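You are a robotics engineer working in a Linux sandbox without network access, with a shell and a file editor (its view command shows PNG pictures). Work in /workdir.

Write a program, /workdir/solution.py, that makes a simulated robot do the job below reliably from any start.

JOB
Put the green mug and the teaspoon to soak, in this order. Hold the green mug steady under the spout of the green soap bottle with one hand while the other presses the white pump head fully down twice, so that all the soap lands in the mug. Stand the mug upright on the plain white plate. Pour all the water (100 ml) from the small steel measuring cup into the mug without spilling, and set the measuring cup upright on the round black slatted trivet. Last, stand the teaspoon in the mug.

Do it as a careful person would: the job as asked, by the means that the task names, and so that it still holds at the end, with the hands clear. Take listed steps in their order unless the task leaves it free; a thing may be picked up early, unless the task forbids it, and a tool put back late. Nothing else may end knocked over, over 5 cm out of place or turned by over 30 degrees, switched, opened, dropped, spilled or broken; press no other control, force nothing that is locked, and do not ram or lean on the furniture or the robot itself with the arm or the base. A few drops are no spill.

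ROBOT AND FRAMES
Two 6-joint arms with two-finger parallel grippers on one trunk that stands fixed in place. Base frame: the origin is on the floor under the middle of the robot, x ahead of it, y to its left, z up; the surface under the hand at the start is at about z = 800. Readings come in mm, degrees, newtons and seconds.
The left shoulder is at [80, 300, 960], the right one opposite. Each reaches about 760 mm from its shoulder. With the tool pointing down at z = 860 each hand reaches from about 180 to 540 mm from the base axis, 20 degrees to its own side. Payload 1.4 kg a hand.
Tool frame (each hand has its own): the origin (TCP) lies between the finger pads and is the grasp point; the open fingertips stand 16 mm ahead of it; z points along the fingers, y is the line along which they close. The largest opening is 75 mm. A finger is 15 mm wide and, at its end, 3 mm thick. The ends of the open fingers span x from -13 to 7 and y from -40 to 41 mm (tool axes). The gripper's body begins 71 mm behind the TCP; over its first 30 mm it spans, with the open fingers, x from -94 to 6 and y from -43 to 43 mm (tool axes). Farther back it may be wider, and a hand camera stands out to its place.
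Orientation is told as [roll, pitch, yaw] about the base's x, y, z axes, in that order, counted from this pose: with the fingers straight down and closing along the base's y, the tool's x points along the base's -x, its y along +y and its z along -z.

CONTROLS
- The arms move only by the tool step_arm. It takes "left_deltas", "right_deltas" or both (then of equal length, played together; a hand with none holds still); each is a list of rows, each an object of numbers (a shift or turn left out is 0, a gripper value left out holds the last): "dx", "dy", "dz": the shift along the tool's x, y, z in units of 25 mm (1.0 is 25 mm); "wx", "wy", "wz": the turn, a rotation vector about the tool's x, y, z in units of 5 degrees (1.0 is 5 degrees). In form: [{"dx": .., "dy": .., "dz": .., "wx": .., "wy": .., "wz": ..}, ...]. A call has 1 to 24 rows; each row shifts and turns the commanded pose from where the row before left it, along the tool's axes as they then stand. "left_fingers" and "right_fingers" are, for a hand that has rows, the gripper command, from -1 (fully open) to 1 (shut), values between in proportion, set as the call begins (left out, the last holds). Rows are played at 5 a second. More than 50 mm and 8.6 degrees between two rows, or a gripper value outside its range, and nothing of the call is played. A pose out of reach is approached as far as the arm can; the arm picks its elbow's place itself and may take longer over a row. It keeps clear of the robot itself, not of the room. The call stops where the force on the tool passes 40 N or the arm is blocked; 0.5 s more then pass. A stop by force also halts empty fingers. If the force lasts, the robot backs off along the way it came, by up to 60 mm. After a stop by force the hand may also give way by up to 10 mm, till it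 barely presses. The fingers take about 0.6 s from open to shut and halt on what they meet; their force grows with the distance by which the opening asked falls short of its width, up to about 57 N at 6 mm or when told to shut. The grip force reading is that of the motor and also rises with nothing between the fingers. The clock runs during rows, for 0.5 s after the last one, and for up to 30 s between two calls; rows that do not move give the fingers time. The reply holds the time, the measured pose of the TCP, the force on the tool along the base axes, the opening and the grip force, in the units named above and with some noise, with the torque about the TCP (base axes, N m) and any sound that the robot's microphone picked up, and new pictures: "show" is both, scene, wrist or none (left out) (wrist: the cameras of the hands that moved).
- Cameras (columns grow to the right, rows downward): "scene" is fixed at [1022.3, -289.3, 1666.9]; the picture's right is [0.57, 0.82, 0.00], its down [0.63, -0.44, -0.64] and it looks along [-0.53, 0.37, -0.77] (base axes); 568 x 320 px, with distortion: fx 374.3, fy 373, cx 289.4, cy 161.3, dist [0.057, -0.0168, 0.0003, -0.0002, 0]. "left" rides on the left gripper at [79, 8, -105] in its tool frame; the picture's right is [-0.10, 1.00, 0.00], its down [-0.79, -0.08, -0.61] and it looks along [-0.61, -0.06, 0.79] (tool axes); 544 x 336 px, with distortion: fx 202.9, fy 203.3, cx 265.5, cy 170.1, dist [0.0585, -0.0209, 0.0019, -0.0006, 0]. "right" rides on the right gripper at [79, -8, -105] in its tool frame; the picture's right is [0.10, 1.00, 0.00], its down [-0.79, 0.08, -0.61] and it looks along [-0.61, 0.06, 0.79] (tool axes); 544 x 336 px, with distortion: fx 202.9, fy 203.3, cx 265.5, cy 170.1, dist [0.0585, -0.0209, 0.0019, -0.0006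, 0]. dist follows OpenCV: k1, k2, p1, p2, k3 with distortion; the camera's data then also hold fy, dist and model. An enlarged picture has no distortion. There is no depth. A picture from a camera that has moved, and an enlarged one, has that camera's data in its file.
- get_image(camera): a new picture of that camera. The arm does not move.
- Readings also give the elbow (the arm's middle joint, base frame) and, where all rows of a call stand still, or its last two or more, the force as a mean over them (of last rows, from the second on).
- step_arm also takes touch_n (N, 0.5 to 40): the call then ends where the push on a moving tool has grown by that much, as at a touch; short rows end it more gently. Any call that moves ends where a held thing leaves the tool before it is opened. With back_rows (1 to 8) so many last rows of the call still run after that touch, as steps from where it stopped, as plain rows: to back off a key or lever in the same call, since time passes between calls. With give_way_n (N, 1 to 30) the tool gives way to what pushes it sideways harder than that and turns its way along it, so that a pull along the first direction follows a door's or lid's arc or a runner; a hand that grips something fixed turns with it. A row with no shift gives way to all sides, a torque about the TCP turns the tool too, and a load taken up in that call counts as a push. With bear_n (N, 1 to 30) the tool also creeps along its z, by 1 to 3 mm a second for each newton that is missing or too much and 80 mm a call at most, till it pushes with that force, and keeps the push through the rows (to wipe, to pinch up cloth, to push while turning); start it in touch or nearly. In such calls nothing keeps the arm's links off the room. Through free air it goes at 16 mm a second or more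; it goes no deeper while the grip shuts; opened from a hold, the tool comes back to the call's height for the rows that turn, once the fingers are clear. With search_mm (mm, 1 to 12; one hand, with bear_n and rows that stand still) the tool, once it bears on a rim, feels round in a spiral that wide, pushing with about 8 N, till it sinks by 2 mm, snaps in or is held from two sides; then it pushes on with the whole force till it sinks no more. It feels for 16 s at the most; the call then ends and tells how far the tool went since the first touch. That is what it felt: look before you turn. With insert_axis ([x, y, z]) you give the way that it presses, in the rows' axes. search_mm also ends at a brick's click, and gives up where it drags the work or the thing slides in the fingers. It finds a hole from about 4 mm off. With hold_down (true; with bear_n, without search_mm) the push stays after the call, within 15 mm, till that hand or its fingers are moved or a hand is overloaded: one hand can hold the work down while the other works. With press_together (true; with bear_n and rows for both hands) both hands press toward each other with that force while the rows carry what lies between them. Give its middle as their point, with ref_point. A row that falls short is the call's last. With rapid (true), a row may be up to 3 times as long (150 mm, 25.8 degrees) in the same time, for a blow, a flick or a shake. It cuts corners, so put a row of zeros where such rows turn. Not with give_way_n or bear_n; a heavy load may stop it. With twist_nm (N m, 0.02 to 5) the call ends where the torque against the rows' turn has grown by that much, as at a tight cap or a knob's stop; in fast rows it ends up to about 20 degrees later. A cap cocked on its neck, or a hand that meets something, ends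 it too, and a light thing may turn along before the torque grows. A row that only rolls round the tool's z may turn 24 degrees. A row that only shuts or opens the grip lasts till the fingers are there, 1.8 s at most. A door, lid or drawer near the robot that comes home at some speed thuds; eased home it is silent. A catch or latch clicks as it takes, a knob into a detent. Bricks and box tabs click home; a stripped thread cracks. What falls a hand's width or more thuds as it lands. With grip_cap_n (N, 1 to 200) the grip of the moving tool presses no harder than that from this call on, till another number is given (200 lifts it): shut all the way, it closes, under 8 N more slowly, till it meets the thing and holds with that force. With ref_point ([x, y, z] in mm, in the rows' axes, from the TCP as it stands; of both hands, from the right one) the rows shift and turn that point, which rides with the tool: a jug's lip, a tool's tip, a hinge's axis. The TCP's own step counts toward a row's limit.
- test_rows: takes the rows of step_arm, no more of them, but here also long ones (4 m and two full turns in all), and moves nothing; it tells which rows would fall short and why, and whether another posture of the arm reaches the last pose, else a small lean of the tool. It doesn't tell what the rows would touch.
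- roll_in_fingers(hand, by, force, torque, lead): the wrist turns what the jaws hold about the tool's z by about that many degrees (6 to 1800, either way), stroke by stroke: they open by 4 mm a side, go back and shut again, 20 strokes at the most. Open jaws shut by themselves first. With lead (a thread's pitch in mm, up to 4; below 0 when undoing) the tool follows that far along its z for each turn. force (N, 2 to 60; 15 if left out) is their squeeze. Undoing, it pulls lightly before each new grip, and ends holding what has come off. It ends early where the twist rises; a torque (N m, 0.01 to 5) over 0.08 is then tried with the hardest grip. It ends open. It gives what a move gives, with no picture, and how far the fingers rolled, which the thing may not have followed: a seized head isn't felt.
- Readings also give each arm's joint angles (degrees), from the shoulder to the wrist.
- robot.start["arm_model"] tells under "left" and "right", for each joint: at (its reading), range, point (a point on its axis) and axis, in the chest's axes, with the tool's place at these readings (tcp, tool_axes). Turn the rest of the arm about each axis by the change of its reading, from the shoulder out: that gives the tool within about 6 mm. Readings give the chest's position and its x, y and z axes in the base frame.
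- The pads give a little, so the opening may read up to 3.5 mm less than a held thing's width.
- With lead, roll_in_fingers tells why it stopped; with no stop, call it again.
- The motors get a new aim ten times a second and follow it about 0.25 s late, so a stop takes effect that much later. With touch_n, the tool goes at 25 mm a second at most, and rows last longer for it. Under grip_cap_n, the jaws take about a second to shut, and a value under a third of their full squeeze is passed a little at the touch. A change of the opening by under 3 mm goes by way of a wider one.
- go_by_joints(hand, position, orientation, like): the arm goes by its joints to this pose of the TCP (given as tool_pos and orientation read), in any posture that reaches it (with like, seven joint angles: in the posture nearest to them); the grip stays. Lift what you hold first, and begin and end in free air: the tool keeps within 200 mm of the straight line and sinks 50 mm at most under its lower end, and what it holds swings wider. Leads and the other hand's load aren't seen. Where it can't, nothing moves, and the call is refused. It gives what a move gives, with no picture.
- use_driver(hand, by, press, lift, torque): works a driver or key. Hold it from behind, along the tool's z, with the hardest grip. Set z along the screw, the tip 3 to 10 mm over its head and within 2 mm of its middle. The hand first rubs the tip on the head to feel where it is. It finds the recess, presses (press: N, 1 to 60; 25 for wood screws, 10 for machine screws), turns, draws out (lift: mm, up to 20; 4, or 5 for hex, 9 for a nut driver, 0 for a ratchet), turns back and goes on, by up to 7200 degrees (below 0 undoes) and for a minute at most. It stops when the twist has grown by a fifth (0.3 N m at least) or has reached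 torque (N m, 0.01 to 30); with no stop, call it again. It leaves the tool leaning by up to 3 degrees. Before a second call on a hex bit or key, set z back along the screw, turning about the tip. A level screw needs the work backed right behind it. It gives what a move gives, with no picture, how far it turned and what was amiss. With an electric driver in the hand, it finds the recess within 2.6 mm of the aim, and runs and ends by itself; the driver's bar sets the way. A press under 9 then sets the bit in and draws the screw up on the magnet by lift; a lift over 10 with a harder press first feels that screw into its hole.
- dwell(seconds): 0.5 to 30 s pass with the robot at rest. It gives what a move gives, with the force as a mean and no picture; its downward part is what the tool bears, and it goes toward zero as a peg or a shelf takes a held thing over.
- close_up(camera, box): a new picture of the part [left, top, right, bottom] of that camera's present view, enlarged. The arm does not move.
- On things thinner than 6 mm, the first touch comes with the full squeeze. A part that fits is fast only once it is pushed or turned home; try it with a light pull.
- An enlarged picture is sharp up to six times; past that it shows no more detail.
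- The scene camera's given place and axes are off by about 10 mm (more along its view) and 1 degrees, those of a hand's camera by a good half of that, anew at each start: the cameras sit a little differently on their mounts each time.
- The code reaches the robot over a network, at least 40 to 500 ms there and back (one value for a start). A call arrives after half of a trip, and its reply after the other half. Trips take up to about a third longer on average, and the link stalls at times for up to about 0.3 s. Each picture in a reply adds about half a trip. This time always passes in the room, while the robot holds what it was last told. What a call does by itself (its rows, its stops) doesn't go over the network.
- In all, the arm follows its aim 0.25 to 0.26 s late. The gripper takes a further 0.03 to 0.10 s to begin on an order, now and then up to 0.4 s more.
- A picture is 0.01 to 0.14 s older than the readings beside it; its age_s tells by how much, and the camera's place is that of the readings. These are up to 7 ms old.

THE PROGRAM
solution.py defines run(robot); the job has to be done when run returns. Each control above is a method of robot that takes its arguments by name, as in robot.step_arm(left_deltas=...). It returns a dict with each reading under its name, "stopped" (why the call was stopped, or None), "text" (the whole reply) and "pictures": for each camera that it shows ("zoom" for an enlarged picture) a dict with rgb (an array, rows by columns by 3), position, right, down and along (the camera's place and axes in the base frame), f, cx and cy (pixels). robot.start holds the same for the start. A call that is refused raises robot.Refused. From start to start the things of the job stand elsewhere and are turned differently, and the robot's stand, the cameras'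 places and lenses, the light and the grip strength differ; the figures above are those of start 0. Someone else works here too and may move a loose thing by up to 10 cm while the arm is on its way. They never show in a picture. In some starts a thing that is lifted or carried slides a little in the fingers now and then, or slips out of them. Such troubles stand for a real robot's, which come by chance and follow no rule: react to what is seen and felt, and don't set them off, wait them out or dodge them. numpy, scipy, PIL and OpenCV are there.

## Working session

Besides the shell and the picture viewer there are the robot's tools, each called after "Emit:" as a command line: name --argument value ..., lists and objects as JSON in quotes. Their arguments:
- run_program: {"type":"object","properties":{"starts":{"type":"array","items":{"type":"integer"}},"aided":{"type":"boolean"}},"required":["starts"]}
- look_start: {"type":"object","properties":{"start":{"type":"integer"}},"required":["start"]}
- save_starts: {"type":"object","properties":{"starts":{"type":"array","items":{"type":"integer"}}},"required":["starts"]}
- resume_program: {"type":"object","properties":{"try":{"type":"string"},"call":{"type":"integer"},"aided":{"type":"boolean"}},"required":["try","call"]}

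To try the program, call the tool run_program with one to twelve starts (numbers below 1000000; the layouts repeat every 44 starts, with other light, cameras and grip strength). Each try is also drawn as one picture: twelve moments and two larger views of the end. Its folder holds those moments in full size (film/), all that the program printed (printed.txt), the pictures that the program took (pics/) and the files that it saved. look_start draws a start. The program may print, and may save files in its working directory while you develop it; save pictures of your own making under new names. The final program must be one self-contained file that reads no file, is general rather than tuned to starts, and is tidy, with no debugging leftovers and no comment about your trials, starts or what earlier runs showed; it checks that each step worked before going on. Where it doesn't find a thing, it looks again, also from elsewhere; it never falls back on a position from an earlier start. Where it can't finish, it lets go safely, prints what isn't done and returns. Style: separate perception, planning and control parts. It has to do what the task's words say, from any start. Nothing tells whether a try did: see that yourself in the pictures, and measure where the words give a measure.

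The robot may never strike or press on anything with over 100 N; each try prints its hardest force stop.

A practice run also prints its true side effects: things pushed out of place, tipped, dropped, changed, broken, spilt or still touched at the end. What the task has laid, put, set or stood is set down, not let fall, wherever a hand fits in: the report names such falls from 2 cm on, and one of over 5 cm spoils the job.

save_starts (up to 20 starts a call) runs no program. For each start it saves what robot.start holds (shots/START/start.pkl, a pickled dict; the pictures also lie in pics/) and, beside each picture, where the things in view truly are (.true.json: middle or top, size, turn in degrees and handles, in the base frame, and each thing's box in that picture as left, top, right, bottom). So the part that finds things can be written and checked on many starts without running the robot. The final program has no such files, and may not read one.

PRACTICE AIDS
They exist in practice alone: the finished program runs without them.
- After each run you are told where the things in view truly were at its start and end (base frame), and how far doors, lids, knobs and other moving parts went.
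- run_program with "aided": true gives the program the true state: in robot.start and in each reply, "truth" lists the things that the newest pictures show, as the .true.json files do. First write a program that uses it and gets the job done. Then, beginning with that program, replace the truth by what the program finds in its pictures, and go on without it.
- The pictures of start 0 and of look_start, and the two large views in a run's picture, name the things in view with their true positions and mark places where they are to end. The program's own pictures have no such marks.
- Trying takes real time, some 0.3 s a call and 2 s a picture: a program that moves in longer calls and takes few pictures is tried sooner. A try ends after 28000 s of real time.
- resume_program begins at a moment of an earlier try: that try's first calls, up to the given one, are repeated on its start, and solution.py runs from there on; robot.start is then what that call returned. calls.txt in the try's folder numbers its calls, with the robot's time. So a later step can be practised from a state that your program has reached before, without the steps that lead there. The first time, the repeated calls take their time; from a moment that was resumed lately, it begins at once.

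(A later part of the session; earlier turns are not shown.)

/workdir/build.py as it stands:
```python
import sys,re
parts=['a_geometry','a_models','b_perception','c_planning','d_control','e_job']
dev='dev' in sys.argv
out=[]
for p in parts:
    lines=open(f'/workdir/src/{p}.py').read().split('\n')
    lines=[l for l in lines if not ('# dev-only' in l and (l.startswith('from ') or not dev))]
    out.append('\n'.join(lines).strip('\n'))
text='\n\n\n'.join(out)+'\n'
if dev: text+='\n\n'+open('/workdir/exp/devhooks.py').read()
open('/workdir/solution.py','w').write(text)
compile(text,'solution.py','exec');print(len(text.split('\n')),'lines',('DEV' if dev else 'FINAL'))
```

```bash
cd /workdir; python3 build.py final; cat src/c_planning.py
```

```text
2408 lines FINAL
from b_perception import *  # dev-only

# ======================================================================================
# PLANNING: free space, routes, grasps and the order of moves
# ======================================================================================

LEVER = np.array([10.0, 10.0, 7.5, 4.2, 3.2, 2.5])
HOVER = 50.0
NARROW = 20.0
PUMP_FORCE = 16.0
CLEAR_HEIGHT = 1090.0


def posture(side, x, y, z, heading, tilt):
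    """Joint angles for a pose of the left tool, or for its mirror image."""
    return backward(pointing([x, y * SIGN[side], z], heading * SIGN[side], tilt), side)


PARK = {side: posture(side, 230, 430, 1130, 35, 45) for side in SIDES}
SURVEY = {side: [posture(side, *pose) for pose in ((270, 370, 1090, 20, 24), (270, 280, 1090, -10, 24), (250, 160, 1090, -40, 24))]
          for side in SIDES}


def travel(first, last):
    """About how far the arm's parts move between two postures."""
    return length((last - first) * LEVER)


def raised(poses, height):
    return shift(np.multiply.outer(height, UP)) @ poses


def descents(poses):
    """For each pose, the way straight down to it."""
    return raised(poses[:, None], np.linspace(HOVER, 0.0, 3))


def combinations(*choices):
    return [grid.ravel() for grid in np.meshgrid(*[np.asarray(c, float) for c in choices], indexing="ij")]


def shortfall(values, plenty):
    return (1.0 - np.clip(values / plenty, 0.0, 1.0)) ** 2


def sphere_gap(these, those):
    return (cdist(these[:, :3], those[:, :3]) - those[:, 3]).min(1) - these[:, 3]


class Space:
    """Where one arm can go among the things and the other arm, as the belief has them."""

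    FAR, OWN_MARGIN = 60.0, 15.0

    def __init__(self, belief, table, side, without=(), hollow=(), other_arm=True, floor=TABLE_Z):
        self.side, self.table, self.floor = side, table, floor
        self.base, self.offset = belief.base(side), belief.model_joints(side) - belief.joints[side]
        self.drums, self.clouds = [("mast", MAST, False)], []
        for name, pose in belief.obstacles().items():
            if name not in without and belief.holder.get(name) != side:
                solid = SOLIDS[name]
                x, y, z = pose[:3, 3]
                self.drums += [(name, (x, y, radius, z + bottom, z + top), name in hollow) for radius, bottom, top in solid.drums]
                self.clouds += [(name, move_beads(pose, solid.beads))] if len(solid.beads) else []
        if other_arm:
            other = other_side(side)
            self.clouds += [("arm", move_beads(belief.base(other), part))
                            for part in arm_parts(belief.model_joints(other), other, belief.opening[other])]

    def joints(self, tools):
        """What the joints should read for the tool truly to be at these poses."""
        return backward(inverse(self.base) @ tools, self.side) - self.offset

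    def tool(self, joints):
        return self.base @ forward(joints + self.offset, self.side)

    def arm(self, joints, opening):
        return [move_beads(self.base, part) for part in arm_parts(joints + self.offset, self.side, opening)]

    def gaps(self, spheres, ignore=()):
        """How far each sphere is from the nearest thing, leaving the table aside."""
        flat = spheres.reshape(-1, 4)
        x, y, z, radii = np.ascontiguousarray(flat.T, np.float32)
        gap = np.minimum(self.table.clutter_distance(flat), length(np.maximum(np.abs(flat[:, :3] - BEAM_MIDDLE) - BEAM_HALF, 0.0)))
        for name, (cx, cy, radius, bottom, top), hollow in self.drums:
            near = np.flatnonzero((np.abs(x - cx) < radius + self.FAR + radii) & (np.abs(y - cy) < radius + self.FAR + radii))
            if name not in ignore and len(near):
                out, over = np.hypot(x[near] - cx, y[near] - cy) - radius, np.maximum(bottom - z[near], z[near] - top)
                out = np.abs(out + 2.0) - 2.0 if hollow else out
                distance = np.hypot(np.maximum(out, 0.0), np.maximum(over, 0.0)) + np.minimum(np.maximum(out, over), 0.0)
                gap[near] = np.minimum(gap[near], distance)
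        gap = gap - radii
        for name, cloud in self.clouds:
            low, high = (cloud[:, :3] - cloud[:, 3:]).min(0) - self.FAR, (cloud[:, :3] + cloud[:, 3:]).max(0) + self.FAR
            near = np.flatnonzero((y > low[1] - radii) & (y < high[1] + radii) & (z > low[2] - radii) & (z < high[2] + radii)
                                  & (x > low[0] - radii) & (x < high[0] + radii))
            if name not in ignore and len(near):
                gap[near] = np.minimum(gap[near], sphere_gap(flat[near], cloud))
        return np.minimum(gap, self.FAR).reshape(spheres.shape[:-1])

    def clearance(self, joints, opening, load=None, ignore=(), touching=False):
        """The smallest gap of the arm and its load (beads in the tool's frame) in each posture.

        The load, or else the fingers, may meet the things in ignore; with touching, both may meet the table.
        """
        if len(joints) > 1500:
            return np.concatenate([self.clearance(part, opening, load, ignore, touching) for part in np.array_split(joints, 2)])
        parts = self.arm(joints, opening)
        gap = np.minimum(self.gaps(np.concatenate(parts[:2], 1), ignore if load is None else ()).min(1),
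                         self.gaps(np.concatenate(parts[2:], 1)).min(1))
        hand = np.concatenate(parts[2 * touching:5], 1)
        if load is not None:
            carried = move_beads(self.tool(joints), load)
            gap = np.minimum(gap, self.gaps(carried, ignore).min(1))
            hand = hand if touching else np.concatenate([hand, carried], 1)
        gap = np.minimum(gap, (hand[..., 2] - hand[..., 3]).min(1) - self.floor)
        own = np.concatenate([parts[-1], np.tile(np.r_[arm_root(self.side) - 35.0 * UP, 65.0], (len(joints), 1, 1))], 1)
        hand = np.concatenate([hand[:, ::2], parts[4]], 1)[:, :, None]
        own_gap = (length(hand[..., :3] - own[:, None, :, :3]) - hand[..., 3] - own[:, None, :, 3]).min((1, 2))
        return np.minimum(gap, own_gap - self.OWN_MARGIN)

    def strain(self, paths, opening, load=None, ignore=()):
        """A cost for each path of tool poses that grows near joint limits and obstacles."""
        joints = self.joints(paths)
        room = np.minimum(joint_room(joints), np.nan_to_num(0.6 * (joints[..., 2] - 20.0))).min(-1)
        able = (room > 1.0) & (np.abs(np.diff(joints, axis=-2)).max((-1, -2), initial=0.0) < 70.0)
        costs = np.full(len(paths), np.inf)
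        if able.any():
            gap = self.clearance(joints[able].reshape(-1, 6), opening, load, ignore, True).reshape(able.sum(), -1).min(1)
            costs[able] = np.where(gap > 3.0, 3.0 * shortfall(room[able], 22.0) + 4.0 * shortfall(gap, 30.0), np.inf)
        return costs


def load_beads(name, hold):
    """A held thing's beads in the tool's frame; hold is the tool's pose in the thing's frame."""
    return move_beads(inverse(hold), SOLIDS[name].filled())


class Router:
    """Finds a way between two postures, as legs that are straight in the joints.

    A vessel that is held upright is kept level between the ends. The margin to obstacles tapers toward ends that lie closer to them.
    """

    MARGINS, TAPER, STEP = (26.0, 14.0, 7.0), 0.16, 20.0

    def __init__(self, space, opening, name=None, hold=None):
        self.space, self.opening = space, opening
        self.load = None if name is None else load_beads(name, hold)
        self.vessel_axis = hold[2, :3] if name in ("mug", "cup") else None
        self.rng = np.random.default_rng(1)

    def _uprights(self, start):
        """What to keep pointing up, in the tool's axes. A vessel that is askew may stay so; one that is tipped is left free."""
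        present = self.space.tool(start)[2, :3]
        if self.vessel_axis is None or present @ self.vessel_axis < 0.7:
            return [None]
        return [self.vessel_axis] if present @ self.vessel_axis > 0.97 else [self.vessel_axis, present]

    def _level(self, joints):
        if self.up is None:
            return joints
        tools = self.space.tool(joints)
        up = tools[:, :3, :3] @ self.up
        axis = np.cross(up, UP)
        sine = length(axis)[:, None] + 1e-9
        angles = np.degrees(np.arctan2(sine, up[:, 2:])) * ramp(travel(joints[:, None], self.ends).min(1), 0.0, 120.0)[:, None]
        tools[:, :3, :3] = twist(np.c_[0 * axis, axis / sine * angles])[:, :3, :3] @ tools[:, :3, :3]
        return self.space.joints(tools)

    def _legs(self, firsts, lasts):
        firsts, lasts = np.broadcast_arrays(np.atleast_2d(firsts), np.atleast_2d(lasts))
        counts = 2 + np.int32(travel(firsts, lasts) / self.STEP)
        cuts = np.cumsum(counts)
        joints = self._level(np.vstack([np.linspace(a, b, n) for a, b, n in zip(firsts, lasts, counts)]))
        joints[cuts - counts], joints[cuts - 1] = firsts, lasts
        return np.split(joints, cuts[:-1])

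    def _free(self, joints):
        free = joint_room(joints) > min(joint_room(self.ends).min(), 1.0) - 0.5
        if free.any():
            needed = np.minimum((self.end_gaps - 1.5 + self.TAPER * travel(joints[free, None], self.ends)).min(1), self.margin)
            free[free] = self.space.clearance(joints[free], self.opening, self.load) >= needed
        return free

    def _passable(self, firsts, lasts):
        legs = self._legs(firsts, lasts)
        passable = np.array([travel(leg[1:], leg[:-1]).max() < 3.5 * self.STEP for leg in legs])
        for part in (slice(2, None, 4), slice(None)):
            checked = [leg[part] if len(leg) > 4 else leg for leg, ok in zip(legs, passable) if ok]
            if checked:
                cuts = np.cumsum([0] + [len(leg) for leg in checked[:-1]])
                passable[passable] = np.logical_and.reduceat(self._free(np.vstack(checked)), cuts)
        return passable

    def _samples(self, count, width):
        share = np.clip(self.rng.uniform(-0.4, 1.4, (count, 1)), 0.0, 1.0)
        scatter = width * self.rng.uniform(0.1, 1.0, (count, 1)) * self.rng.standard_normal((count, 6)) / np.sqrt(LEVER * 10.0)
        tools = self.space.tool(self.ends[0] + share * (self.ends[1] - self.ends[0]) + scatter)
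        tools = raised(tools, self.rng.uniform(0.0, 1.0, count) ** 2 * 220.0)
        joints = self.space.joints(tools[(tools[:, 0, 3] > 140.0) & (tools[:, 2, 3] < 1300.0)])
        joints = self._level(joints[joint_room(joints) > -20.0])
        return joints[self._free(joints)][:100]

    def _waypoints(self):
        """Grow a tree from each end till some posture can be reached from both."""
        trees = [[[end]] for end in self.ends]
        for width in (150.0, 220.0, 120.0, 300.0, 200.0, 400.0, 250.0, 300.0):
            nodes, grown = self._samples(500, width), []
            if not len(nodes):
                continue
            for tree in trees:
                tips = np.array([branch[-1] for branch in tree])
                parents = (travel(nodes[:, None], tips) + [60.0 * len(branch) for branch in tree]).argmin(1)
                grown.append({i: tree[parents[i]] + [nodes[i]] for i in np.flatnonzero(self._passable(tips[parents], nodes))})
                tree += grown[-1].values()
            ways = [np.array(grown[0][i] + grown[1][i][-2::-1]) for i in grown[0] if i in grown[1]]
            if ways:
                return min(ways, key=lambda way: travel(way[1:], way[:-1]).sum())
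        return None

    def route(self, start, goal):
        """The legs of a way from start to goal, or None."""
        self.ends = np.array([start, goal])
        self.end_gaps = self.space.clearance(self.ends, self.opening, self.load)
        for self.up, self.margin in product(self._uprights(start), self.MARGINS):
            way = self.ends if self._passable(start, goal)[0] else self._waypoints()
            if way is not None:
                break
        else:
            return None
        legs = []
        while len(way) > 1:
            skip = 1 + np.flatnonzero(np.r_[True, self._passable(way[0], way[2:]) if len(way) > 2 else []]).max()
            legs, way = legs + self._legs(way[0], way[skip]), way[skip:]
        return legs


def way_up(space, joints, opening, height):
    """Legs that lift an empty hand out from among the things, stepping aside first where that helps."""
    start, facing = space.tool(joints), turn("z", joints[0])
    tilts, heights = np.arange(0.0, 60.0, 1.5), np.linspace(start[2, 3], max(height, start[2, 3] + 10.0), 16)
    attitudes = facing @ turn("y", -tilts) @ inverse(facing) @ shift(-start[:3, 3]) @ start
    best = (-np.inf, None)
    for aside in [np.zeros(3)] + [way * direction(azimuth) for way in (20.0, 40.0, 70.0) for azimuth in np.arange(0.0, 360.0, 30.0)]:
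        first = space.joints(between(start, shift(aside) @ start, 6))
        places = start[:3, 3] + aside + np.outer(heights - start[2, 3], UP)
        options = space.joints(shift(places)[:, None] @ attitudes)
        able = (joint_room(options) > min(joint_room(joints), 2.0) - 0.5) & (options[..., 2] > min(joints[2], 28.0) - 0.5)
        rise = options[np.arange(len(heights)), np.maximum.accumulate(able.argmax(1))]
        path = np.vstack([first, rise])
        if able.any(1).all() and (joint_room(path) > -1.5).all():
            gaps = space.clearance(path, opening)
            gone = np.r_[0.0, np.cumsum(length(np.diff(space.tool(path)[:, :3, 3], axis=0)))]
            merit = np.minimum(gaps - np.minimum(gaps[0] + 0.6 * gone, 30.0), 0.0).min() - 0.05 * length(aside)
            best = max(best, (merit, [first, rise] if aside.any() else [rise]), key=lambda pair: pair[0])
    return best[1]


def viewpoints(space, belief, target, earlier=()):
    """Postures from which a hand's camera has a near and open view of a point, the best first."""
    side, rng = space.side, np.random.default_rng(len(earlier))
    heading, tilt, distance, u, v = rng.uniform([-80, 0, 200, -0.6, -0.6], [80, 55, 480, 0.6, -0.2], (1500, 5)).T
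    attitudes = pointing(np.zeros(3), azimuth_of(target - arm_root(side)) + heading, tilt)
    rays = np.c_[u, v, np.ones_like(u)]
    seen = carry(belief.mount[side], rays * (distance / length(rays))[:, None])
    tools = shift(target - (attitudes[:, :3, :3] @ seen[..., None])[..., 0]) @ attitudes
    eyes = (tools @ belief.mount[side])[:, :3, 3]
    costs = space.strain(tools[:, None], NARROW) + distance / 100.0
    able = np.flatnonzero(np.isfinite(costs))
    if not len(able):
        return []
    joints, costs, eyes = space.joints(tools[able]), costs[able], eyes[able]
    toward = (eyes - target) / distance[able, None]
    line = target + toward[:, None] * np.arange(70.0, 200.0, 20.0)[:, None]
    costs += 3.0 * shortfall(space.gaps(np.concatenate([line, 0 * line[..., :1]], -1)).min(1), 25.0)
    costs += 3.0 * shortfall(toward[:, 2], 0.8) + travel(joints, belief.joints[side]) / 1000.0
    for eye in earlier:
        costs += 4.0 * shortfall(length(toward - (eye - target) / length(eye - target)), 0.8)
< truncated lines 281-333 >
...2, 180, 28, 0), (72, 42, 180, 40, 0), (72, 42, 180, 50, 0),
             (88, 42, 180, 50, 0.3), (88, 43, 180, 56, 0.4), (88, 49, 180, 59, 1.0),
             (66, 42, 0, 0, 0.4), (66, 42, 0, 15, 0.4), (66, 42, 0, 28, 0.4), (68, 43, 0, 40, 0.6))]


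def spoon_grasps():
    """The fingertips go down to the table. Jaws may slope the more, the higher the handle lies where they take it."""
    grasps = []
    for along, steepest, cost in ((72.0, 9.0, 0.0), (86.0, 6.0, 0.3), (48.0, 24.0, 0.3)):
        slope, skew = combinations(np.linspace(-steepest, steepest, 5), (0, 10, -10, 20, -20))
        wobbles = raised(shift([along, 0, 0]), 0.18 * np.abs(slope)) @ turn("z", skew) @ turn("x", slope) @ shift([-along, 0, 0])
        for heading, tilt in zip(*combinations((0, 180), (0, 15, 30, 43))):
            hold = pointing([along, 0, 0], heading, tilt) @ shift([-6.0 * min(tilt / 15.0, 1.0), 0, -16])
            grasps.append(Grasp(hold, 26, (0.6, 10), cost, wobbles, 1.5 * (slope / steepest) ** 2 + (skew / 18.0) ** 2))
    return grasps


def spoon_holds(grasp, width):
    """Poses of the spoon in the tool's frame: flat as it lay or, between narrow jaws, rolled onto either edge."""
    if width > 3.3:
        return inverse(grasp.meant)[None]
    along = carry(grasp.meant, [0.0, 0.0, 16.0])[0]
    heights = np.interp([along - 6.0, along, along + 6.0], SPOON_HANDLE[:, 0], SPOON_HANDLE[:, 2])
    gripped = shift([along, 0.0, heights[1]]) @ turn("y", np.degrees(np.arctan2(heights[0] - heights[2], 12.0)))
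    rolled = shift([along, 0.0, max(heights[1] - 2.0, 5.0)]) @ turn("y", 7.0) @ turn("x", [90.0, -90.0]) @ inverse(gripped)
    return inverse(grasp.meant) @ rolled


GRASPS = {"mug": mug_grasps(), "cup": cup_grasps(), "spoon": spoon_grasps()}


@dataclass
class Station:
    """The ways in which a held thing can do one step: for each, a few of its poses and a cost."""
    name: str
    paths: np.ndarray
    costs: np.ndarray
    meets: tuple = ()
    lets_go: bool = True

    def holds(self, grasp):
        """The holds on the way and at its end. The spoon is laid on the table as it was taken, however it has turned since."""
        if self.lets_go and self.name != "spoon":
            return grasp.touchdown(SOLIDS[self.name].drums[0][0])
        return 2 * [grasp.meant if self.lets_go and not self.meets else grasp.hold]

    def rate(self, space, grasp):
        opening, (first, last) = grasp.opening if self.lets_go else grasp.widths[1], self.holds(grasp)
        tools = np.concatenate([self.paths[:, :-1] @ first, self.paths[:, -1:] @ last], 1)
        return self.costs + space.strain(tools, opening, load_beads(self.name, last), self.meets)

    def only(self, way):
        return Station(self.name, self.paths[[way]], np.zeros(1), self.meets, self.lets_go)


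def seat_station(belief, name, support):
    """Stand a thing on a support, near its middle and with its handle away from the spoon."""
    centre = belief.pose(support)[:3, 3]
    limit = {"plate": 22.0, "trivet": 40.0}[support]
    homeward = [azimuth_of(arm_root(side) - centre) for side in SIDES]
    places = np.vstack([np.zeros(3)] + [share * limit * direction(way) for way in homeward for share in (0.5, 1.0)])
    place, yaw = combinations(range(len(places)), np.arange(0.0, 360.0, 15.0))
    offsets = places[place.astype(int)]
    seats = standing(*(centre + offsets)[:, :2].T, yaw, TABLE_Z + PROFILES[support][1][0])
    costs = 0.8 * (length(offsets) / limit) ** 2
    if "spoon" in belief.anchor:
        handle_ends = carry(seats, SOLIDS[name].beads[:, :3].max(0))
        costs += 8.0 * shortfall(length((handle_ends - carry(belief.pose("spoon"), [70.0, 0.0, 0.0]))[:, :2]), 150.0)
    return Station(name, descents(seats), costs, (support,))


def spare_station(space, name):
    """Lay a thing down on bare table, to take it up in another way."""
    spots = space.table.spots()
    room = np.minimum(space.table.room(spots), space.gaps(np.c_[spots, np.full((len(spots), 2), [TABLE_Z + 15.0, 0.0])]) + 15.0)
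    distances = np.array([length(spots - arm_root(side)[:2]) for side in SIDES])
    able = (room > 68.0) & (np.abs(shoulder_distance(spots) - 450.0) < 190.0)
    spots = spots[able][peaks(spots[able], -distances.max(0)[able], 55.0, 9 if name == "mug" else 14)]
    spot, yaw = combinations(range(len(spots)), np.arange(0.0, 360.0, 30.0 if name == "mug" else 15.0))
    seats = standing(*spots[spot.astype(int)].T, yaw)
    if name == "spoon":
        seats = seats @ shift([-50.0, 0, 0])
        seats = seats[space.table.room(carry(seats, np.array([SPOON_TIP, SPOON_HANDLE[-1]]))).min(1) > 35.0]
    return Station(name, descents(seats), np.zeros(len(seats)))


def pouring(mug, angles, heading, lip, swing):
    """Poses of the cup as it tips, with its lip close over the middle of the mug."""
    tip, past_middle = np.radians(np.clip(angles, 0.1, 90.0)), 3.0
    height = MUG_HEIGHT + 9.0 + np.minimum(CUP_HEIGHT * np.cos(tip), (MUG_RADIUS + past_middle) / np.tan(tip))
    heading = heading + swing * np.asarray(angles) / 100.0
    return (shift(mug[:3, 3] + past_middle * direction(heading) + np.multiply.outer(height, UP)) @ turn("z", heading)
            @ turn("y", angles) @ turn("z", -lip) @ shift(-CUP_RADIUS * direction(lip) - CUP_HEIGHT * UP))


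class PourStation(Station):
    LAST_ANGLE, LIFT = 104.0, 15.0
    WAYS = np.array(combinations(np.arange(0.0, 360.0, 15.0), (70, 90, 110, 130, 155, 180, 205, 230, 250, 270, 290), (0, 35, -35))).T

    def __init__(self, belief):
        angles = np.linspace(0.0, self.LAST_ANGLE, 5)
        paths = pouring(belief.pose("mug"), angles, *self.WAYS.T[..., None])
        paths = np.concatenate([raised(paths[:, :1], self.LIFT), paths], 1)
        super().__init__("cup", paths, 0.4 * np.abs(self.WAYS[:, 2]) / 35.0, ("mug",), False)


def spoon_station(belief):
    """Lower the spoon into the mug, bowl first, leaning a little or not at all."""
    lean, toward, spin, drop = combinations((0, 11, 22), np.arange(0.0, 360.0, 45.0), np.arange(0.0, 360.0, 20.0), (3, 13))
    lean, toward, spin, drop = (values[(lean > 0) | (toward == 0)] for values in (lean, toward, spin, drop))
    tips = belief.pose("mug")[:3, 3] + np.outer(MUG_FLOOR + drop, UP) - 0.62 * lean[:, None] * direction(toward)
    attitudes = turn("z", toward) @ turn("y", lean - 90.0) @ turn("x", spin) @ shift(-SPOON_TIP)
    above = belief.pose("mug")[:3, 3] + (MUG_HEIGHT + 22.0) * UP
    mouth = belief.pose("mug")[:3, 3] + (MUG_HEIGHT - 35.0) * UP
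    paths = np.stack([shift(above) @ attitudes, shift(mouth) @ attitudes, shift(tips) @ attitudes], 1)
    return Station("spoon", paths, 0.5 * (lean / 22.0) ** 2 + 0.08 * drop, ("mug", "plate"))


def soap_paths(belief):
    """Poses of the mug before the spout and under it, and their costs."""
    bottle = belief.pose("bottle")
    aside, height, yaw = combinations((0, 8, -8, 15, -15), (24, 13), np.arange(0.0, 360.0, 12.0))
    holds = bottle @ standing(87.0, aside, yaw, height)
    return np.stack([shift(15.0 * bottle[:3, 0] + 5.0 * UP) @ holds, holds], 1), (aside / 11.0) ** 2 + 0.8 * (height < 20)


def press_paths(belief):
    """Tool poses with the fingertips over the pump head, on it, and at the end of its stroke."""
    top = carry(belief.pose("bottle"), PUMP_TOP)
    ways = combinations(np.arange(0.0, 360.0, 6.0), (20, 35, 48, 58, 66, 74, 82, 90), (0, 6), (0, 20, -20))
    heading, tilt, short, roll = ways
    steep = (short == 0) & (roll == 0) & (heading % 12 == 0)
    heading, tilt, short, roll = (values[(tilt > 80) | (tilt > 70) & (short == 0) | steep] for values in ways)
    touch = pointing(top - short[:, None] * direction(heading), heading, tilt) @ turn("z", roll) @ shift(-FINGERTIP)
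    costs = ((tilt - 50.0) / 35.0) ** 2 + 0.3 * short + 0.04 * np.abs(roll)
    return np.stack([raised(touch, 25.0), touch, raised(touch, -PUMP_STROKE)], 1), costs


def pressing_aim(joints, side, share=1.0):
    """The command under which the soft joints press the fingertips down."""
    return joints + joint_sag(joints, side, FINGERTIP, share * PUMP_FORCE)


def coarse(parts):
    """Fewer beads for the parts of an arm, in one list."""
    return np.vstack([part[..., ::3 if part.shape[-2] > 12 else 1, :].reshape(-1, 4) for part in parts])


@dataclass
class Press:
    """One of the press_paths, with the beads that the arm sweeps through, and those of its command."""
    way: int
    cost: float
    body: np.ndarray
    command: np.ndarray

    def cost_beside(self, body, command):
        """The cost beside the other arm. The robot keeps the commands of its arms apart too."""
        gaps = np.array([sphere_gap(body, self.body).min() - 8.0, sphere_gap(command, self.command).min() + 2.0])
        return self.cost + (3.0 * shortfall(gaps, 40.0) + 0.5 * np.maximum(-gaps, 0.0)).sum() if gaps.min() > -5.0 else np.inf


def holder_beads(space, joints, grasp):
    """An arm with the mug in its hand as it truly stands, and the arm as it is commanded."""
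    mug = move_beads(space.tool(joints), load_beads("mug", grasp.hold))
    return coarse(space.arm(joints, grasp.widths[1]) + [mug[:24], mug[24:36], mug[36:-2]]), coarse(arm_parts(joints, space.side, grasp.widths[1]))


class SoapStation(Station):
    """Hold the mug under the nozzle in such a way that the other hand can press the pump."""

    def __init__(self, planner):
        bottle = planner.belief.pose("bottle")
        super().__init__("mug", *soap_paths(planner.belief), (), False)
        self.stream = move_beads(bottle, beads([NOZZLE, NOZZLE - 60.0 * UP], 7, 4))
        self.presses = {side: self._presses(planner, side) for side in SIDES}

    @staticmethod
    def _presses(planner, side):
        space = planner.space(side, without=("bottle", "mug"), other_arm=False)
        paths, costs = press_paths(planner.belief)
        costs = costs + space.strain(paths, 2.0) + 2.0 * np.nan_to_num(np.abs(space.joints(paths[:, -1])[:, 4])) / 90.0
        able, presses = np.flatnonzero(np.isfinite(costs)), []
        marks = carry(paths[able, 1], np.array([-WRIST_TO_TCP, CAMERA_STALK[-1, :3]])).reshape(-1, 6)
        for way in able[peaks(marks, -costs[able], 18.0, 70)]:
            joints = space.joints(paths[way])
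            aims = pressing_aim(joints[-1], side, np.linspace(0.0, 1.0, 6))
            if joint_room(aims).min() > 1.0:
                presses.append(Press(way, costs[way], coarse(space.arm(joints[::2], 2.0)), coarse(arm_parts(aims, side, 2.0))))
        return presses

    def rate(self, space, grasp):
        costs, presses = super().rate(space, grasp), self.presses[other_side(space.side)]
        totals = np.full(len(costs), np.inf)
        for way in np.argsort(costs)[:40 * bool(presses)]:
            if costs[way] + presses[0].cost >= totals.min() + 0.3:
                break
            joints = space.joints(self.paths[way, -1] @ grasp.hold)
            if sphere_gap(np.vstack(space.arm(joints, grasp.widths[1])), self.stream).min() > 12.0:
                holder = holder_beads(space, joints, grasp)
                for press in presses:
                    if costs[way] + press.cost < min(totals[way], totals.min() + 1.5):
                        totals[way] = min(totals[way], costs[way] + press.cost_beside(*holder))
        return totals


class Planner:
    """Chooses hands, grasps and places so that all the steps left for a thing can be done."""

    REGRASP = 3.0

    def __init__(self, belief, table):
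        self.belief, self.table = belief, table
        self.letdowns = Counter()

    def space(self, side, **options):
        return Space(self.belief, self.table, side, **options)

    def _spaces(self, name):
        return {side: self.space(side, without=(name,), hollow=("mug",), other_arm=False) for side in SIDES}

    def _costs_ahead(self, name, stations, holds, spare=None):
        """What all steps cost from each hold on: if the next move is the first step, and if it is to lay the thing down."""
        spaces, picking = self._spaces(name), np.array([grasp.cost + self.letdowns[side, grasp] for side, grasp in holds])
        if spare is not None:
            placing = np.array([spare.rate(spaces[side], grasp) for side, grasp in holds]).reshape(len(holds), -1)
        ahead, lying = np.zeros(len(holds)), None
        for station in stations[::-1]:
            doing = ahead + [station.rate(spaces[side], grasp).min() if np.isfinite(cost) else np.inf
                             for (side, grasp), cost in zip(holds, ahead)]
            ahead = doing
            for _ in range(0 if spare is None else 2):
                lying = self.REGRASP + (placing + (picking + ahead)[:, None]).min(0)
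                ahead = np.minimum(doing, (placing + lying).min(1, initial=np.inf))
        return ahead, doing, None if spare is None else placing + lying

    def picks(self, name, stations):
        """Ways to take a thing up, the best first, as (side, grasp, tool pose)."""
        spaces, pose, options = self._spaces(name), self.belief.pose(name), []
        holds = [(side, grasp) for side in SIDES for grasp in GRASPS[name]]
        supports = () if on_table(pose) else tuple(PROFILES)
        for side, grasp in holds:
            tools = grasp.approaches(pose)
            costs = grasp.cost + grasp.wobble_costs + spaces[side].strain(descents(tools), grasp.opening, ignore=supports)
            options.append((costs.min() + self.letdowns[side, grasp], tools[costs.argmin()]))
        taking = np.array([cost for cost, _ in options])
        able, totals = np.flatnonzero(np.isfinite(taking)), np.full(len(holds), np.inf)
        totals[able] = taking[able] + self._costs_ahead(name, stations, [holds[i] for i in able])[0]
        if len(able) and totals.min() > taking.min() + self.REGRASP + 1.5 * len(stations):
            totals = taking + self._costs_ahead(name, stations, holds, spare_station(spaces["left"], name))[0]
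        self.totals = np.sort(totals)  # dev-only
        return [(*holds[i], options[i][1]) for i in np.argsort(totals) if np.isfinite(totals[i])]

    def works(self, station, side, grasp):
        return np.isfinite(station.rate(self._spaces(station.name)[side], grasp)).any()

    def next_station(self, name, stations, side, grasp):
        """Where a held thing goes next, and what each way of that station costs."""
        space = self._spaces(name)[side]
        direct = self._costs_ahead(name, stations, [(side, grasp)])[0][0]
        self.totals = [direct]  # dev-only
        if direct > self.REGRASP + 1.5 * len(stations):
            spare = spare_station(space, name)
            holds = [(side, replace(grasp, cost=np.inf))] + [(hand, other) for hand in SIDES for other in GRASPS[name]]
            _, doing, laying = self._costs_ahead(name, stations, holds, spare)
            if laying[0].min(initial=np.inf) < doing[0] - 0.5:
                return spare, laying[0]
        return stations[0], stations[0].rate(space, grasp)
```

```bash
cd /workdir; sed -n 278,336p src/c_planning.py; cat src/d_control.py
```

```text
    for eye in earlier:
        costs += 4.0 * shortfall(length(toward - (eye - target) / length(eye - target)), 0.8)
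    costs[space.clearance(joints, NARROW) < 30.0] = np.inf
    return [(costs[i], joints[i]) for i in np.argsort(costs)[:4] if np.isfinite(costs[i])]


@dataclass(eq=False)
class Grasp:
    """A way to hold a thing. Poses are the tool's in the thing's frame: as meant, and as it has come to be."""
    meant: np.ndarray
    opening: float
    widths: tuple
    cost: float = 0.0
    wobbles: np.ndarray = field(default_factory=lambda: np.eye(4)[None])
    wobble_costs: np.ndarray = field(default_factory=lambda: np.zeros(1))
    hold: np.ndarray = None

    def __post_init__(self):
        self.hold = self.meant if self.hold is None else self.hold

    def approaches(self, pose):
        """Tool poses from which the closing fingers get this hold on a thing."""
        return pose @ self.wobbles @ self.meant

    def sag(self):
        """How far the thing has turned between the fingers."""
        return untwist(inverse(self.meant) @ self.hold)[4]

    def has_slid(self):
        """Whether the thing hangs askew or is on its way out of the fingers."""
        return abs(self.sag()) > 12.0 or (carry(self.hold, FINGERTIP) - carry(self.meant, FINGERTIP))[2] > 8.0

    def touchdown(self, radius):
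        """The tool's poses, from a vessel's seat, as its lowest edge lands and as it stands.

        A vessel that has sagged lands askew, and its seat turns it back between the fingers.
        """
        resting, foot = self.hold @ shift(PINCH) @ turn("y", -self.sag()) @ shift(-PINCH), arc(radius, 0.0)
        hanging = carry(resting @ inverse(self.hold), foot)
        return shift((foot - hanging)[hanging[:, 2].argmin()]) @ resting, resting


def mug_grasps():
    handle = [Grasp(pointing([64, 0, 68], 180, tilt), 44, (9, 19), cost) for tilt, cost in ((32, 0.3), (45, 0), (58, 0))]
    handle += [Grasp(pointing([68, 0, 68], 180, 67), 44, (9, 19), 0.3)]
    handle += [Grasp(pointing([66, 0, 66], 0, tilt), 44, (9, 19), 1.0) for tilt in (0, 15)]
    return handle + [Grasp(pointing(37 * direction(azimuth) + 88 * UP, azimuth + way, tilt), 34, (2, 16), cost)
                     for azimuth in np.arange(60.0, 301.0, 30.0) for way in (90, -90)
                     for tilt, cost in ((15, 1.0), (32, 0.7), (45, 0.5), (58, 0.7))]


def cup_grasps():
    """The jaws take the flat handle by its edges, as deep between them as the hand's camera clears the table."""
    return [Grasp(pointing([along, 0, height], heading, tilt), 44, (13, 22), cost) for along, height, heading, tilt, cost in
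            ((78, 42, 180, 0, 0.4), (76, 42, 180, 15, 0.2), (74, 42, 180, 28, 0), (72, 42, 180, 40, 0), (72, 42, 180, 50, 0),
             (88, 42, 180, 50, 0.3), (88, 43, 180, 56, 0.4), (88, 49, 180, 59, 1.0),
             (66, 42, 0, 0, 0.4), (66, 42, 0, 15, 0.4), (66, 42, 0, 28, 0.4), (68, 43, 0, 40, 0.6))]


from c_planning import *  # dev-only

# ======================================================================================
# CONTROL: moving the soft arms
# ======================================================================================

ROW_SHIFT, ROW_TURN, ROW_JOINT = 42.0, 7.0, 7.0
MAX_ROWS, EASE_ROWS = 24, 3
FULL_OPENING = 75.0
MAX_LAG = 230.0


class Arm:
    """One arm. Paths are joint angles as the motors read them.

    The command leads each joint by its friction and is raised by the sag under the load.
    """

    def __init__(self, robot, side):
        self.robot, self.side, self.listener = robot, side, None
        self.load_point, self.load = np.zeros(3), 0.0
        self._read(robot.start)
        self._forget_command()

    def _read(self, reply):
        self.reply = reply
        self.joints = read_joints(reply, self.side)
        self.opening = reply[self.side + "_gripper_width"]

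    def _forget_command(self):
        self.aim, self.goal = self.joints.copy(), self.joints.copy()
        self.lead, self.bias = np.zeros(6), np.zeros(6)

    def _sag(self, joints, load):
        return joint_sag(joints, self.side, self.load_point, load)

    def rows(self, aims):
        """Rows of step_arm that take the command through these joint angles."""
        poses = forward(np.vstack([self.aim, aims]), self.side)
        steps = untwist(inverse(poses[:-1]) @ poses[1:]) / np.repeat([25.0, 5.0], 3)
        return [dict(zip(("dx", "dy", "dz", "wx", "wy", "wz"), map(float, step))) for step in steps]

    def can_play(self, aims):
        """Whether the robot would take the command through all these joint angles."""
        return "fall short" not in self.robot.test_rows(**{self.side + "_deltas": self.rows(aims)})["text"]

    def _play(self, aims, **options):
        """Play one call, and tell if the command went where it was told; if not, take it from the readings."""
        reply = self.robot.step_arm(**{self.side + "_deltas": self.rows(aims)}, **options)
        self._read(reply)
        self.listener(reply)
        if reply["stopped"]:
            self._forget_command()
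            raise Trouble(f"the {self.side} arm was stopped: {reply['stopped']}")
        if "out of reach" in reply["text"]:
            self._forget_command()
            self.aim -= self._sag(self.joints, self.load)
            return False
        self.aim = aims[-1]
        return True

    def follow(self, path, speed=1.0, load=None):
        """Go along a path as far as the robot will, and tell if that is all. With load, the weight borne changes to it on the way."""
        path = np.vstack([self.goal, path])
        loads = np.linspace(self.load, self.load if load is None else load, len(path))
        leads = [self.lead]
        for step in np.diff(path, axis=0):
            leads.append(np.clip(leads[-1] + 2.0 * step, -DEADBAND, DEADBAND))
        aims = np.vstack([self.aim, (path + self.bias + leads - self._sag(path, loads))[1:]])
        aims = np.clip(aims, JOINT_LOW - [0, 1, 1.5, 0.7, 0.7, 0.7], JOINT_HIGH + 0.7)
        poses = forward(aims, self.side)
        steps = untwist(inverse(poses[:-1]) @ poses[1:])
        cost = np.max([length(steps[:, :3]) / ROW_SHIFT, length(steps[:, 3:]) / ROW_TURN,
                       np.abs(np.diff(aims, axis=0)).max(1) / ROW_JOINT], axis=0) / speed
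        progress = np.r_[0.0, np.cumsum(cost + 1e-6)]
        calls = int(np.ceil(progress[-1] / (MAX_ROWS - EASE_ROWS - 1)))
        for call in range(calls):
            share = progress[-1] / calls
            count = int(np.ceil(share)) + (EASE_ROWS if share > 0.4 else 1)
            pace = np.minimum(np.minimum(np.arange(count), np.arange(count)[::-1]) + 1.0, EASE_ROWS + 1)
            at = share * (call + np.cumsum(pace) / pace.sum())
            part = np.stack([np.interp(at, progress, column) for column in np.c_[aims, path, leads, loads].T], -1)
            if not self.can_play(part[:, :6]):
                return False
            self.goal, self.lead, self.load = part[-1, 6:12], part[-1, 12:18], part[-1, 18]
            if not self._play(part[:, :6]):
                return False
        return True

    def miss(self):
        """How far the tool reads from where it should be."""
        return length(forward(self.joints, self.side)[:3, 3] - forward(self.goal, self.side)[:3, 3])

    def hindered(self):
        """Whether a joint trails its command by more than friction and load explain."""
        return (np.abs(self.aim + self._sag(self.joints, self.load) - self.joints) > DEADBAND + 2.0).any()

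    def settle(self):
        """Nudge the command until the joints read what they should."""
        for within in (2.0, 2.0, 2.0, 5.0, 5.0, 5.0):
            error = self.goal - self.joints
            if self.miss() < within and np.abs(error).max() < within / 2.0 or within > 2.0 and self.hindered():
                return
            way = np.sign(error) * (np.abs(error) > 0.3 * DEADBAND)
            slack = np.where(way == 0, 0.0, way * DEADBAND - self.lead)
            self.bias += np.where(np.abs(slack) < 0.5 * DEADBAND, 0.9 * error * np.abs(way),
                                  way * np.maximum(np.abs(error) - np.abs(slack), 0.0))
            self.lead = self.lead + slack
            self.follow(self.goal[None], 0.5)

    def fingers(self, opening, force=200.0):
        """Open to a width; at zero, shut with at most that force."""
        command = float(np.clip(1.0 - 2.0 * opening / FULL_OPENING, -1.0, 1.0))
        self._play(np.tile(self.aim, (6, 1)), grip_cap_n=force, **{self.side + "_fingers": command})

    def _pressing(self, bottom, share=1.0):
        return np.linspace(self.aim, pressing_aim(bottom, self.side, share) + self.bias + self.lead, 10)

    def can_stroke(self, bottom):
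        return self.can_play(self._pressing(bottom)[1:])

    def stroke(self, bottom):
        """Press down toward these joint angles and let up again in one call, with as much force to spare as there is room for."""
        firmer = (self._pressing(bottom, share) for share in (1.3, 1.2, 1.1))
        near = (down for down in firmer if length(np.diff(carry(forward(down[::9], self.side), FINGERTIP), axis=0)) < MAX_LAG)
        down = next((down for down in near if self.can_play(down[1:])), self._pressing(bottom))
        self._play(np.vstack([down[1:], np.tile(down[-1], (6, 1)), down[-2::-1]]))

    def softness(self):
        """How far the load's point sinks for each newton."""
        places = carry(forward(np.array([self.goal, self.goal + self._sag(self.goal, 1.0)]), self.side), self.load_point)
        return places[0, 2] - places[1, 2]


class Mover:
    """Moves both arms among the things. Poses are where the tools truly are."""

    WATCH_DISTANCE = 90.0

    def __init__(self, arms, planner):
        self.arms, self.planner, self.belief = arms, planner, planner.belief
        self.floor = TABLE_Z
        for arm in arms.values():
            arm.listener = self.belief.read

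    def held(self, side):
        return next((name for name, holder in self.belief.holder.items() if holder == side), None)

    def space(self, side):
        return self.planner.space(side, hollow=("mug",), floor=self.floor)

    def go(self, side, joints, watch=None):
        """Take an arm to a posture along a free route, if there is one; call watch shortly before it arrives."""
        arm, name = self.arms[side], self.held(side)
        if np.abs(joints - arm.goal).max() < 0.5:
            return True
        hold, speed = (None, 0.9) if name is None else (inverse(self.belief.local(name)), 0.6)
        legs = joint_room(joints) > 0.0 and Router(self.space(side), arm.opening, name, hold).route(arm.goal, joints)
        for leg in legs or ():
            near = length(forward(leg, side)[:, :3, 3] - forward(joints, side)[:3, 3]) < self.WATCH_DISTANCE
            if watch is not None and near[-1] and not near[0]:
                if not arm.follow(leg[:near.argmax()], speed):
                    return False
                watch()
                leg = leg[near.argmax():]
            if not arm.follow(leg, speed):
                return False
        return bool(legs)

    def go_to(self, side, tool, watch=None):
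        return self.go(side, self.space(side).joints(tool), watch)

    def sweep(self, side, tools, speed=0.4, load=None):
        """Take the tool through these poses."""
        path = self.space(side).joints(tools)
        if joint_room(path).min() < -1.0 or not self.arms[side].follow(path, speed, load):
            raise Trouble(f"the {side} arm does not reach")

    def goal(self, side):
        return self.space(side).tool(self.arms[side].goal)

    def glide(self, side, tool, speed=0.4, load=None):
        self.sweep(side, between(self.goal(side), tool, 8), speed, load)

    def aim(self, side, tool, speed=0.4):
        """Go straight to a pose and correct what the soft joints leave."""
        self.glide(side, tool, speed)
        self.arms[side].settle()
        if self.arms[side].miss() > 9.0:
            raise Trouble(f"something holds the {side} hand up")

    def rise(self, side, height):
        """Lift an empty hand out from among the things."""
        arm = self.arms[side]
        if self.belief.tool(side)[2, 3] < height - 15.0:
            for leg in way_up(self.planner.space(side, hollow=("mug",)), arm.goal, arm.opening, height) or ():
                if not arm.follow(leg, 0.5):
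                    return

    def headroom(self, side, tool):
        """How far to lift a thing that has been taken at this pose: something may stand out over it."""
        name, heights = self.held(side), np.array([22.0, 35.0, HOVER])
        load = load_beads(name, inverse(self.belief.local(name)))
        costs = self.space(side).strain(raised(tool, heights)[:, None], self.arms[side].opening, load, tuple(PROFILES))
        return heights[np.argmin(costs - 0.03 * heights)]

    def sweep_high(self, side, tools, height, ignore):
        """Take the held thing through these poses, raised by as much of a height as there is room for. Tells if there was a way."""
        name, shares = self.held(side), np.array([0.0, 0.5, 1.0])
        lifts = height * np.outer(shares, ramp(np.arange(len(tools) + 1), 0.0, 0.25 * len(tools)))
        lifts[:, -1] = height
        paths = raised(np.concatenate([tools, tools[-1:]]), lifts)
        costs = self.space(side).strain(paths, self.arms[side].opening, load_beads(name, inverse(self.belief.local(name))), ignore)
        if np.isfinite(costs).any():
            self.sweep(side, paths[np.argmin(costs - 2.0 * shares)], 0.8)
        return np.isfinite(costs).any()

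    def back_off(self, side):
        """Draw open fingers back from what they have let go of, as far as there is room, and lift them."""
        space, start = self.planner.space(side, hollow=("mug",)), self.goal(side)
        aways = start @ shift(np.outer([-35.0, -22.0, -10.0, 0.0], UP))
        costs = space.strain(np.stack([aways, raised(aways, 30.0), raised(aways, 60.0)], 1), self.arms[side].opening)
        away = aways[np.argmin(costs + [0.0, 0.5, 1.0, 1.5])] if np.isfinite(costs).any() else start
        self.glide(side, away, 0.2, load=0.0)
        self.glide(side, raised(away, 60.0))

    def park(self, side):
        if not self.go(side, PARK[side]):
            self.rise(side, CLEAR_HEIGHT)
            if not self.go(side, PARK[side]):
                raise Trouble(f"the {side} arm finds no way back")
```

```bash
cd /workdir; sed -n 1,300p src/e_job.py
```

```text
from d_control import *  # dev-only

# ======================================================================================
# THE JOB
# ======================================================================================

NEEDED = ("bottle", "trivet", "mug", "plate", "cup", "spoon")
EMPTY_WEIGHT, WATER_WEIGHT = {"mug": 3.15, "cup": 0.8, "spoon": 0.2}, 1.0
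SETTLING = {"mug": (2.5, 2.5, 1.5, 0.5, 0.5, 3.0), "cup": (2.5, 2.5, 1.5, 0.5, 0.5, 3.0), "spoon": (5.0, 9.0, 0.3, 0.5, 0.5, 7.0)}
CENTRE_OF_MASS = {"mug": (4.0, 0.0, 45.0), "cup": (12.0, 0.0, 25.0), "spoon": (30.0, 0.0, 8.0)}


class Scout:
    """Moves the hands' cameras about to find the things and to keep track of them."""

    def __init__(self, robot, arms):
        self.robot, self.belief = robot, Belief(robot.start)
        self.sight = Sight(robot, self.belief)
        self.planner = Planner(self.belief, self.sight.table)
        self.mover = Mover(arms, self.planner)
        self.sure, self.last_place = set(), {}
        self.first_views = [View(side, [robot.start["pictures"][side]]) for side in SIDES]
        for view in self.first_views:
            self.sight.see_fingers(view)

    def leave_start(self):
        """Get both hands clear of the tall things that may stand right beside them."""
        for view in [self.sight.overview()] + self.first_views:
            self.sight.track_all(view)
            self.sight.find_missing(view, ("bottle", "mug", "roll", "trivet"))
        for side in SIDES:
            self.mover.arms[side].fingers(NARROW)
            self.mover.rise(side, CLEAR_HEIGHT)
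        self.mover.floor = TABLE_Z + 235.0
        for side in SIDES:
            self.mover.park(side)

    def observe(self, view, names=Sight.ORDER, steady=()):
        """Take in a view. What a hand's camera has seen is sure; what is gone from its place is not."""
        verdicts = self.sight.track_all(view, names, steady)
        for name, verdict in verdicts.items():
            if verdict is False or name in self.sight.turn_votes:
                self.sure.discard(name)
            elif verdict and view.camera != "scene":
                self.sure.add(name)
        return verdicts

    def survey(self):
        """Find the things and map the table, from the scene camera and from above with each hand."""
        sight, mover = self.sight, self.mover
        overview = sight.overview()
        sight.find_missing(overview, Sight.ORDER[:-1])
        sight.map_table(overview)
        sight.find_missing(overview, ("spoon",))
        mover.floor = TABLE_Z + 235.0
        for side in SIDES:
            for joints in SURVEY[side]:
                if mover.go(side, joints):
                    view = sight.hand_view(side)
                    self.observe(view)
                    sight.find_missing(view, NEEDED + ("roll",))
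            mover.park(side)
        mover.floor = TABLE_Z
        for name in NEEDED:
            with suppress(GiveUp):
                self.locate(name)
        self.map_table()

    def map_table(self):
        """Map the table anew, with the empty hands out of the way."""
        for side in SIDES:
            self.mover.park(side)
        overview = self.sight.overview()
        self.observe(overview)
        self.sight.map_table(overview)

    def look_at(self, point, earlier):
        """A view of a point from a free hand, from a new direction if possible."""
        options = [(cost, side, joints) for side in SIDES if self.mover.held(side) is None
                   for cost, joints in viewpoints(self.planner.space(side, other_arm=False), self.belief, point, earlier)]
        for _, side, joints in sorted(options, key=lambda option: option[0]):
            if self.mover.held(other_side(side)) is None:
                self.mover.park(other_side(side))
            if self.mover.go(side, joints):
                earlier.append(self.belief.camera(side)[:3, 3])
                return self.sight.hand_view(side)
        return None

    def places_to_search(self, name):
        spots = self.sight.table.spots()
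        guess = self.last_place.get(name, np.array([520.0, 0.0, TABLE_Z]))
        return [np.r_[spots[i], TABLE_Z] for i in peaks(spots, -length(spots - guess[:2]), 170.0, 8)]

    def lose(self, name, decoy=False):
        """Forget where a thing was; with decoy, something else was taken for it."""
        self.last_place[name] = self.belief.pose(name)[:3, 3]
        if decoy:
            self.sight.decoys[name].append(self.last_place[name])
        self.belief.forget(name)
        self.sight.turn_votes.pop(name, None)
        self.sure.discard(name)

    def locate(self, name):
        """Make sure of where a thing stands and how it is turned, looking from elsewhere if need be."""
        belief, earlier, searched, doubts = self.belief, [], 0, 0
        for _ in range(24):
            if name in self.sure or name in belief.holder:
                return
            if searched == 8:
                self.sight.decoys[name].clear()
            if name not in belief.anchor and searched % 4 == 0:
                for side in SIDES:
                    if self.mover.held(side) is None:
                        self.mover.park(side)
                self.sight.find_missing(self.sight.overview(), (name,))
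            if name in belief.anchor:
                point = belief.pose(name)[:3, 3]
            else:
                places = self.places_to_search(name)
                point, searched = places[searched % len(places)], searched + 1
            view = self.look_at(point, earlier)
            if view is not None:
                self.sight.find_missing(view, (name,))
                verdict = self.observe(view).get(name, True)
                doubts = 0 if verdict else doubts + 1
                if verdict is False or doubts > 2:
                    self.lose(name, decoy=True)
                    doubts = 0
        raise GiveUp(f"the {name} was not found")

    def spoon_stands(self):
        """Look for the spoon in the mug, from afar and then from near by."""
        mouth, earlier = carry(self.belief.pose("mug"), MUG_HEIGHT * UP), []
        for attempt in range(3):
            view = self.look_at(mouth, earlier) if attempt else self.sight.scene_view(mouth, 130.0)
            if view is not None and self.observe(view).get("mug") and self.sight.spoon_stands(view):
                return True
        return False

    def check(self, side, names):
        """Look at things with a hand's camera and with the scene camera; complain if one is not where it was.

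        Returns for each whether it was seen: None if neither camera can tell, False if the hand's camera denies it.
        """
        belief = self.belief
        before = {name: belief.pose(name) for name in names if name not in belief.holder}
        near = self.observe(self.sight.hand_view(side))
        middle = np.mean([belief.pose(name)[:3, 3] for name in names], 0) + 40.0 * UP
        afar = self.observe(self.sight.scene_view(middle, 170.0), steady=[name for name in near if near[name] and name not in belief.holder])
        for name, pose in before.items():
            if not near[name] and (afar[name] is False or near[name] is False and not afar[name]):
                self.lose(name)
                raise Trouble(f"the {name} is gone from its place")
            change = untwist(inverse(pose) @ belief.pose(name))
            if length(change[:2]) > 15.0 or name in self.sight.turn_votes or abs(change[5]) > 12.0 and len(MARKS[name][1]):
                self.sure.discard(name)
                raise Trouble(f"the {name} has been moved")
        return {name: afar[name] if near[name] is None else near[name] for name in names}


@dataclass
class Step:
    """One step of the job: what it is, the thing in hand, what else it needs, its station and its action."""
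    text: str
    thing: str
    needs: str
    station: callable
    action: callable


class Job:
    PATIENCE = 8

    def __init__(self, scout):
        self.scout, self.belief, self.sight = scout, scout.belief, scout.sight
        self.planner, self.mover, self.arms = scout.planner, scout.mover, scout.mover.arms
        self.side, self.grasp, self.taken_at, self.finished, self.doubts = None, None, None, [], []
        self.strokes, self.weight = 0, dict(EMPTY_WEIGHT, cup=EMPTY_WEIGHT["cup"] + WATER_WEIGHT)
        self.steps = [
            Step("soap in the mug", "mug", "bottle", lambda: SoapStation(self.planner), self.pump_soap),
            Step("mug on the plate", "mug", "plate", lambda: seat_station(self.belief, "mug", "plate"), self.set_down),
            Step("water in the mug", "cup", "mug", lambda: PourStation(self.belief), self.pour),
            Step("measuring cup on the trivet", "cup", "trivet", lambda: seat_station(self.belief, "cup", "trivet"), self.set_down),
            Step("teaspoon in the mug", "spoon", "mug", lambda: spoon_station(self.belief), self.stand_spoon),
        ]

    # ---- The order of things ----

    def run(self):
        troubles = 0
        while self.steps:
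            try:
                if troubles:
                    self.recover()
                self.do_step()
                self.review()
                troubles = 0
            except Trouble as trouble:
                print(f"{self.steps[0].text}: {trouble}")
                self.planner.letdowns[self.side, self.grasp] += 0.5
                troubles += 1
                if troubles > self.PATIENCE:
                    raise GiveUp(str(trouble)) from trouble

    def do_step(self):
        """Do the next step, taking its thing up, or laying it down to take it in a better way, as needed."""
        step, name = self.steps[0], self.steps[0].thing
        ahead = [later for later in self.steps if later.thing == name]
        for side in SIDES:
            if self.mover.held(side) not in (None, name):
                self.put_away(side)
        for _ in range(8):
            for needed in [name] + [later.needs for later in ahead]:
                self.locate(needed)
            stations = [later.station() for later in ahead]
            if name not in self.belief.holder:
                self.take(name, stations)
                continue
            side = self.belief.holder[name]
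            station, costs = self.planner.next_station(name, stations, side, self.present_grasp(name))
            way = self.bring(side, station, costs, (step.needs,) if station is stations[0] else ())
            if way is None:
                self.put_away(side)
                self.planner.letdowns[side, self.grasp] += 3.0
                raise Trouble(f"the {name} cannot be brought to its place")
            if station is stations[0]:
                step.action(side, step.station, way)
                self.finished.append(self.steps.pop(0))
                return
            self.set_down(side, lambda: station, way)
        raise Trouble(f"no hold on the {name} serves")

    def locate(self, name):
        """Make sure of a thing. If it is not found, free the hands, which may hide it, and search again."""
        try:
            self.scout.locate(name)
        except GiveUp:
            if not self.belief.holder:
                raise
            self.put_away(self.side)
            self.sight.decoys[name].clear()
            self.scout.locate(name)

    def seated(self, name, support):
        offset = (self.belief.pose(name) - self.belief.pose(support))[:2, 3]
        return length(offset) < SOLIDS[support].drums[0][0] - 45.0

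    def review(self):
        """Take a step up again if its thing no longer stands on its support."""
        if not self.steps:
            self.scout.observe(self.sight.overview())
        for step in [step for step in self.finished if step.needs in PROFILES]:
            if {step.thing, step.needs} <= self.belief.anchor.keys() and not self.seated(step.thing, step.needs):
                self.finished.remove(step)
                self.steps.insert(0, step)
                raise Trouble(f"the {step.thing} has left the {step.needs}")

    def recover(self):
        """Find out what the hands still hold and get the empty ones clear."""
        for side, arm in self.arms.items():
            name = self.mover.held(side)
            if name is not None and not self.has_grip(side):
                self.scout.lose(name)
                arm.load = 0.0
                if self.weight[name] > EMPTY_WEIGHT[name]:
                    self.doubts.append(f"the {name} fell with the water in it, so some may have been spilt")
            if self.mover.held(side) is None:
                if arm.opening < NARROW - 2.0:
                    arm.fingers(NARROW)
                self.mover.rise(side, min(self.belief.tool(side)[2, 3] + HOVER, 1020.0))
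        self.review()

    def wind_up(self):
        """Set down whatever is still held and clear the hands."""
        for side in SIDES:
            name = self.mover.held(side)
            try:
                if name is not None and self.has_grip(side):
                    self.put_away(side)
                self.mover.park(side)
            except Trouble as trouble:
                print(f"clearing the {side} hand: {trouble}")

    # ---- Taking, bringing and setting down ----

    def hold(self, name):
        return inverse(self.belief.local(name))

    def present_grasp(self, name):
        return replace(self.grasp, hold=self.hold(name))

    def tool_for(self, station, pose):
        """The tool's pose that brings the held thing to a pose on its way at a station."""
        return pose @ station.holds(self.present_grasp(station.name))[0]

    def has_grip(self, side):
        return self.grasp.widths[0] <= self.arms[side].opening <= self.grasp.widths[1]

    def check_grip(self, side):
        if not self.has_grip(side):
```

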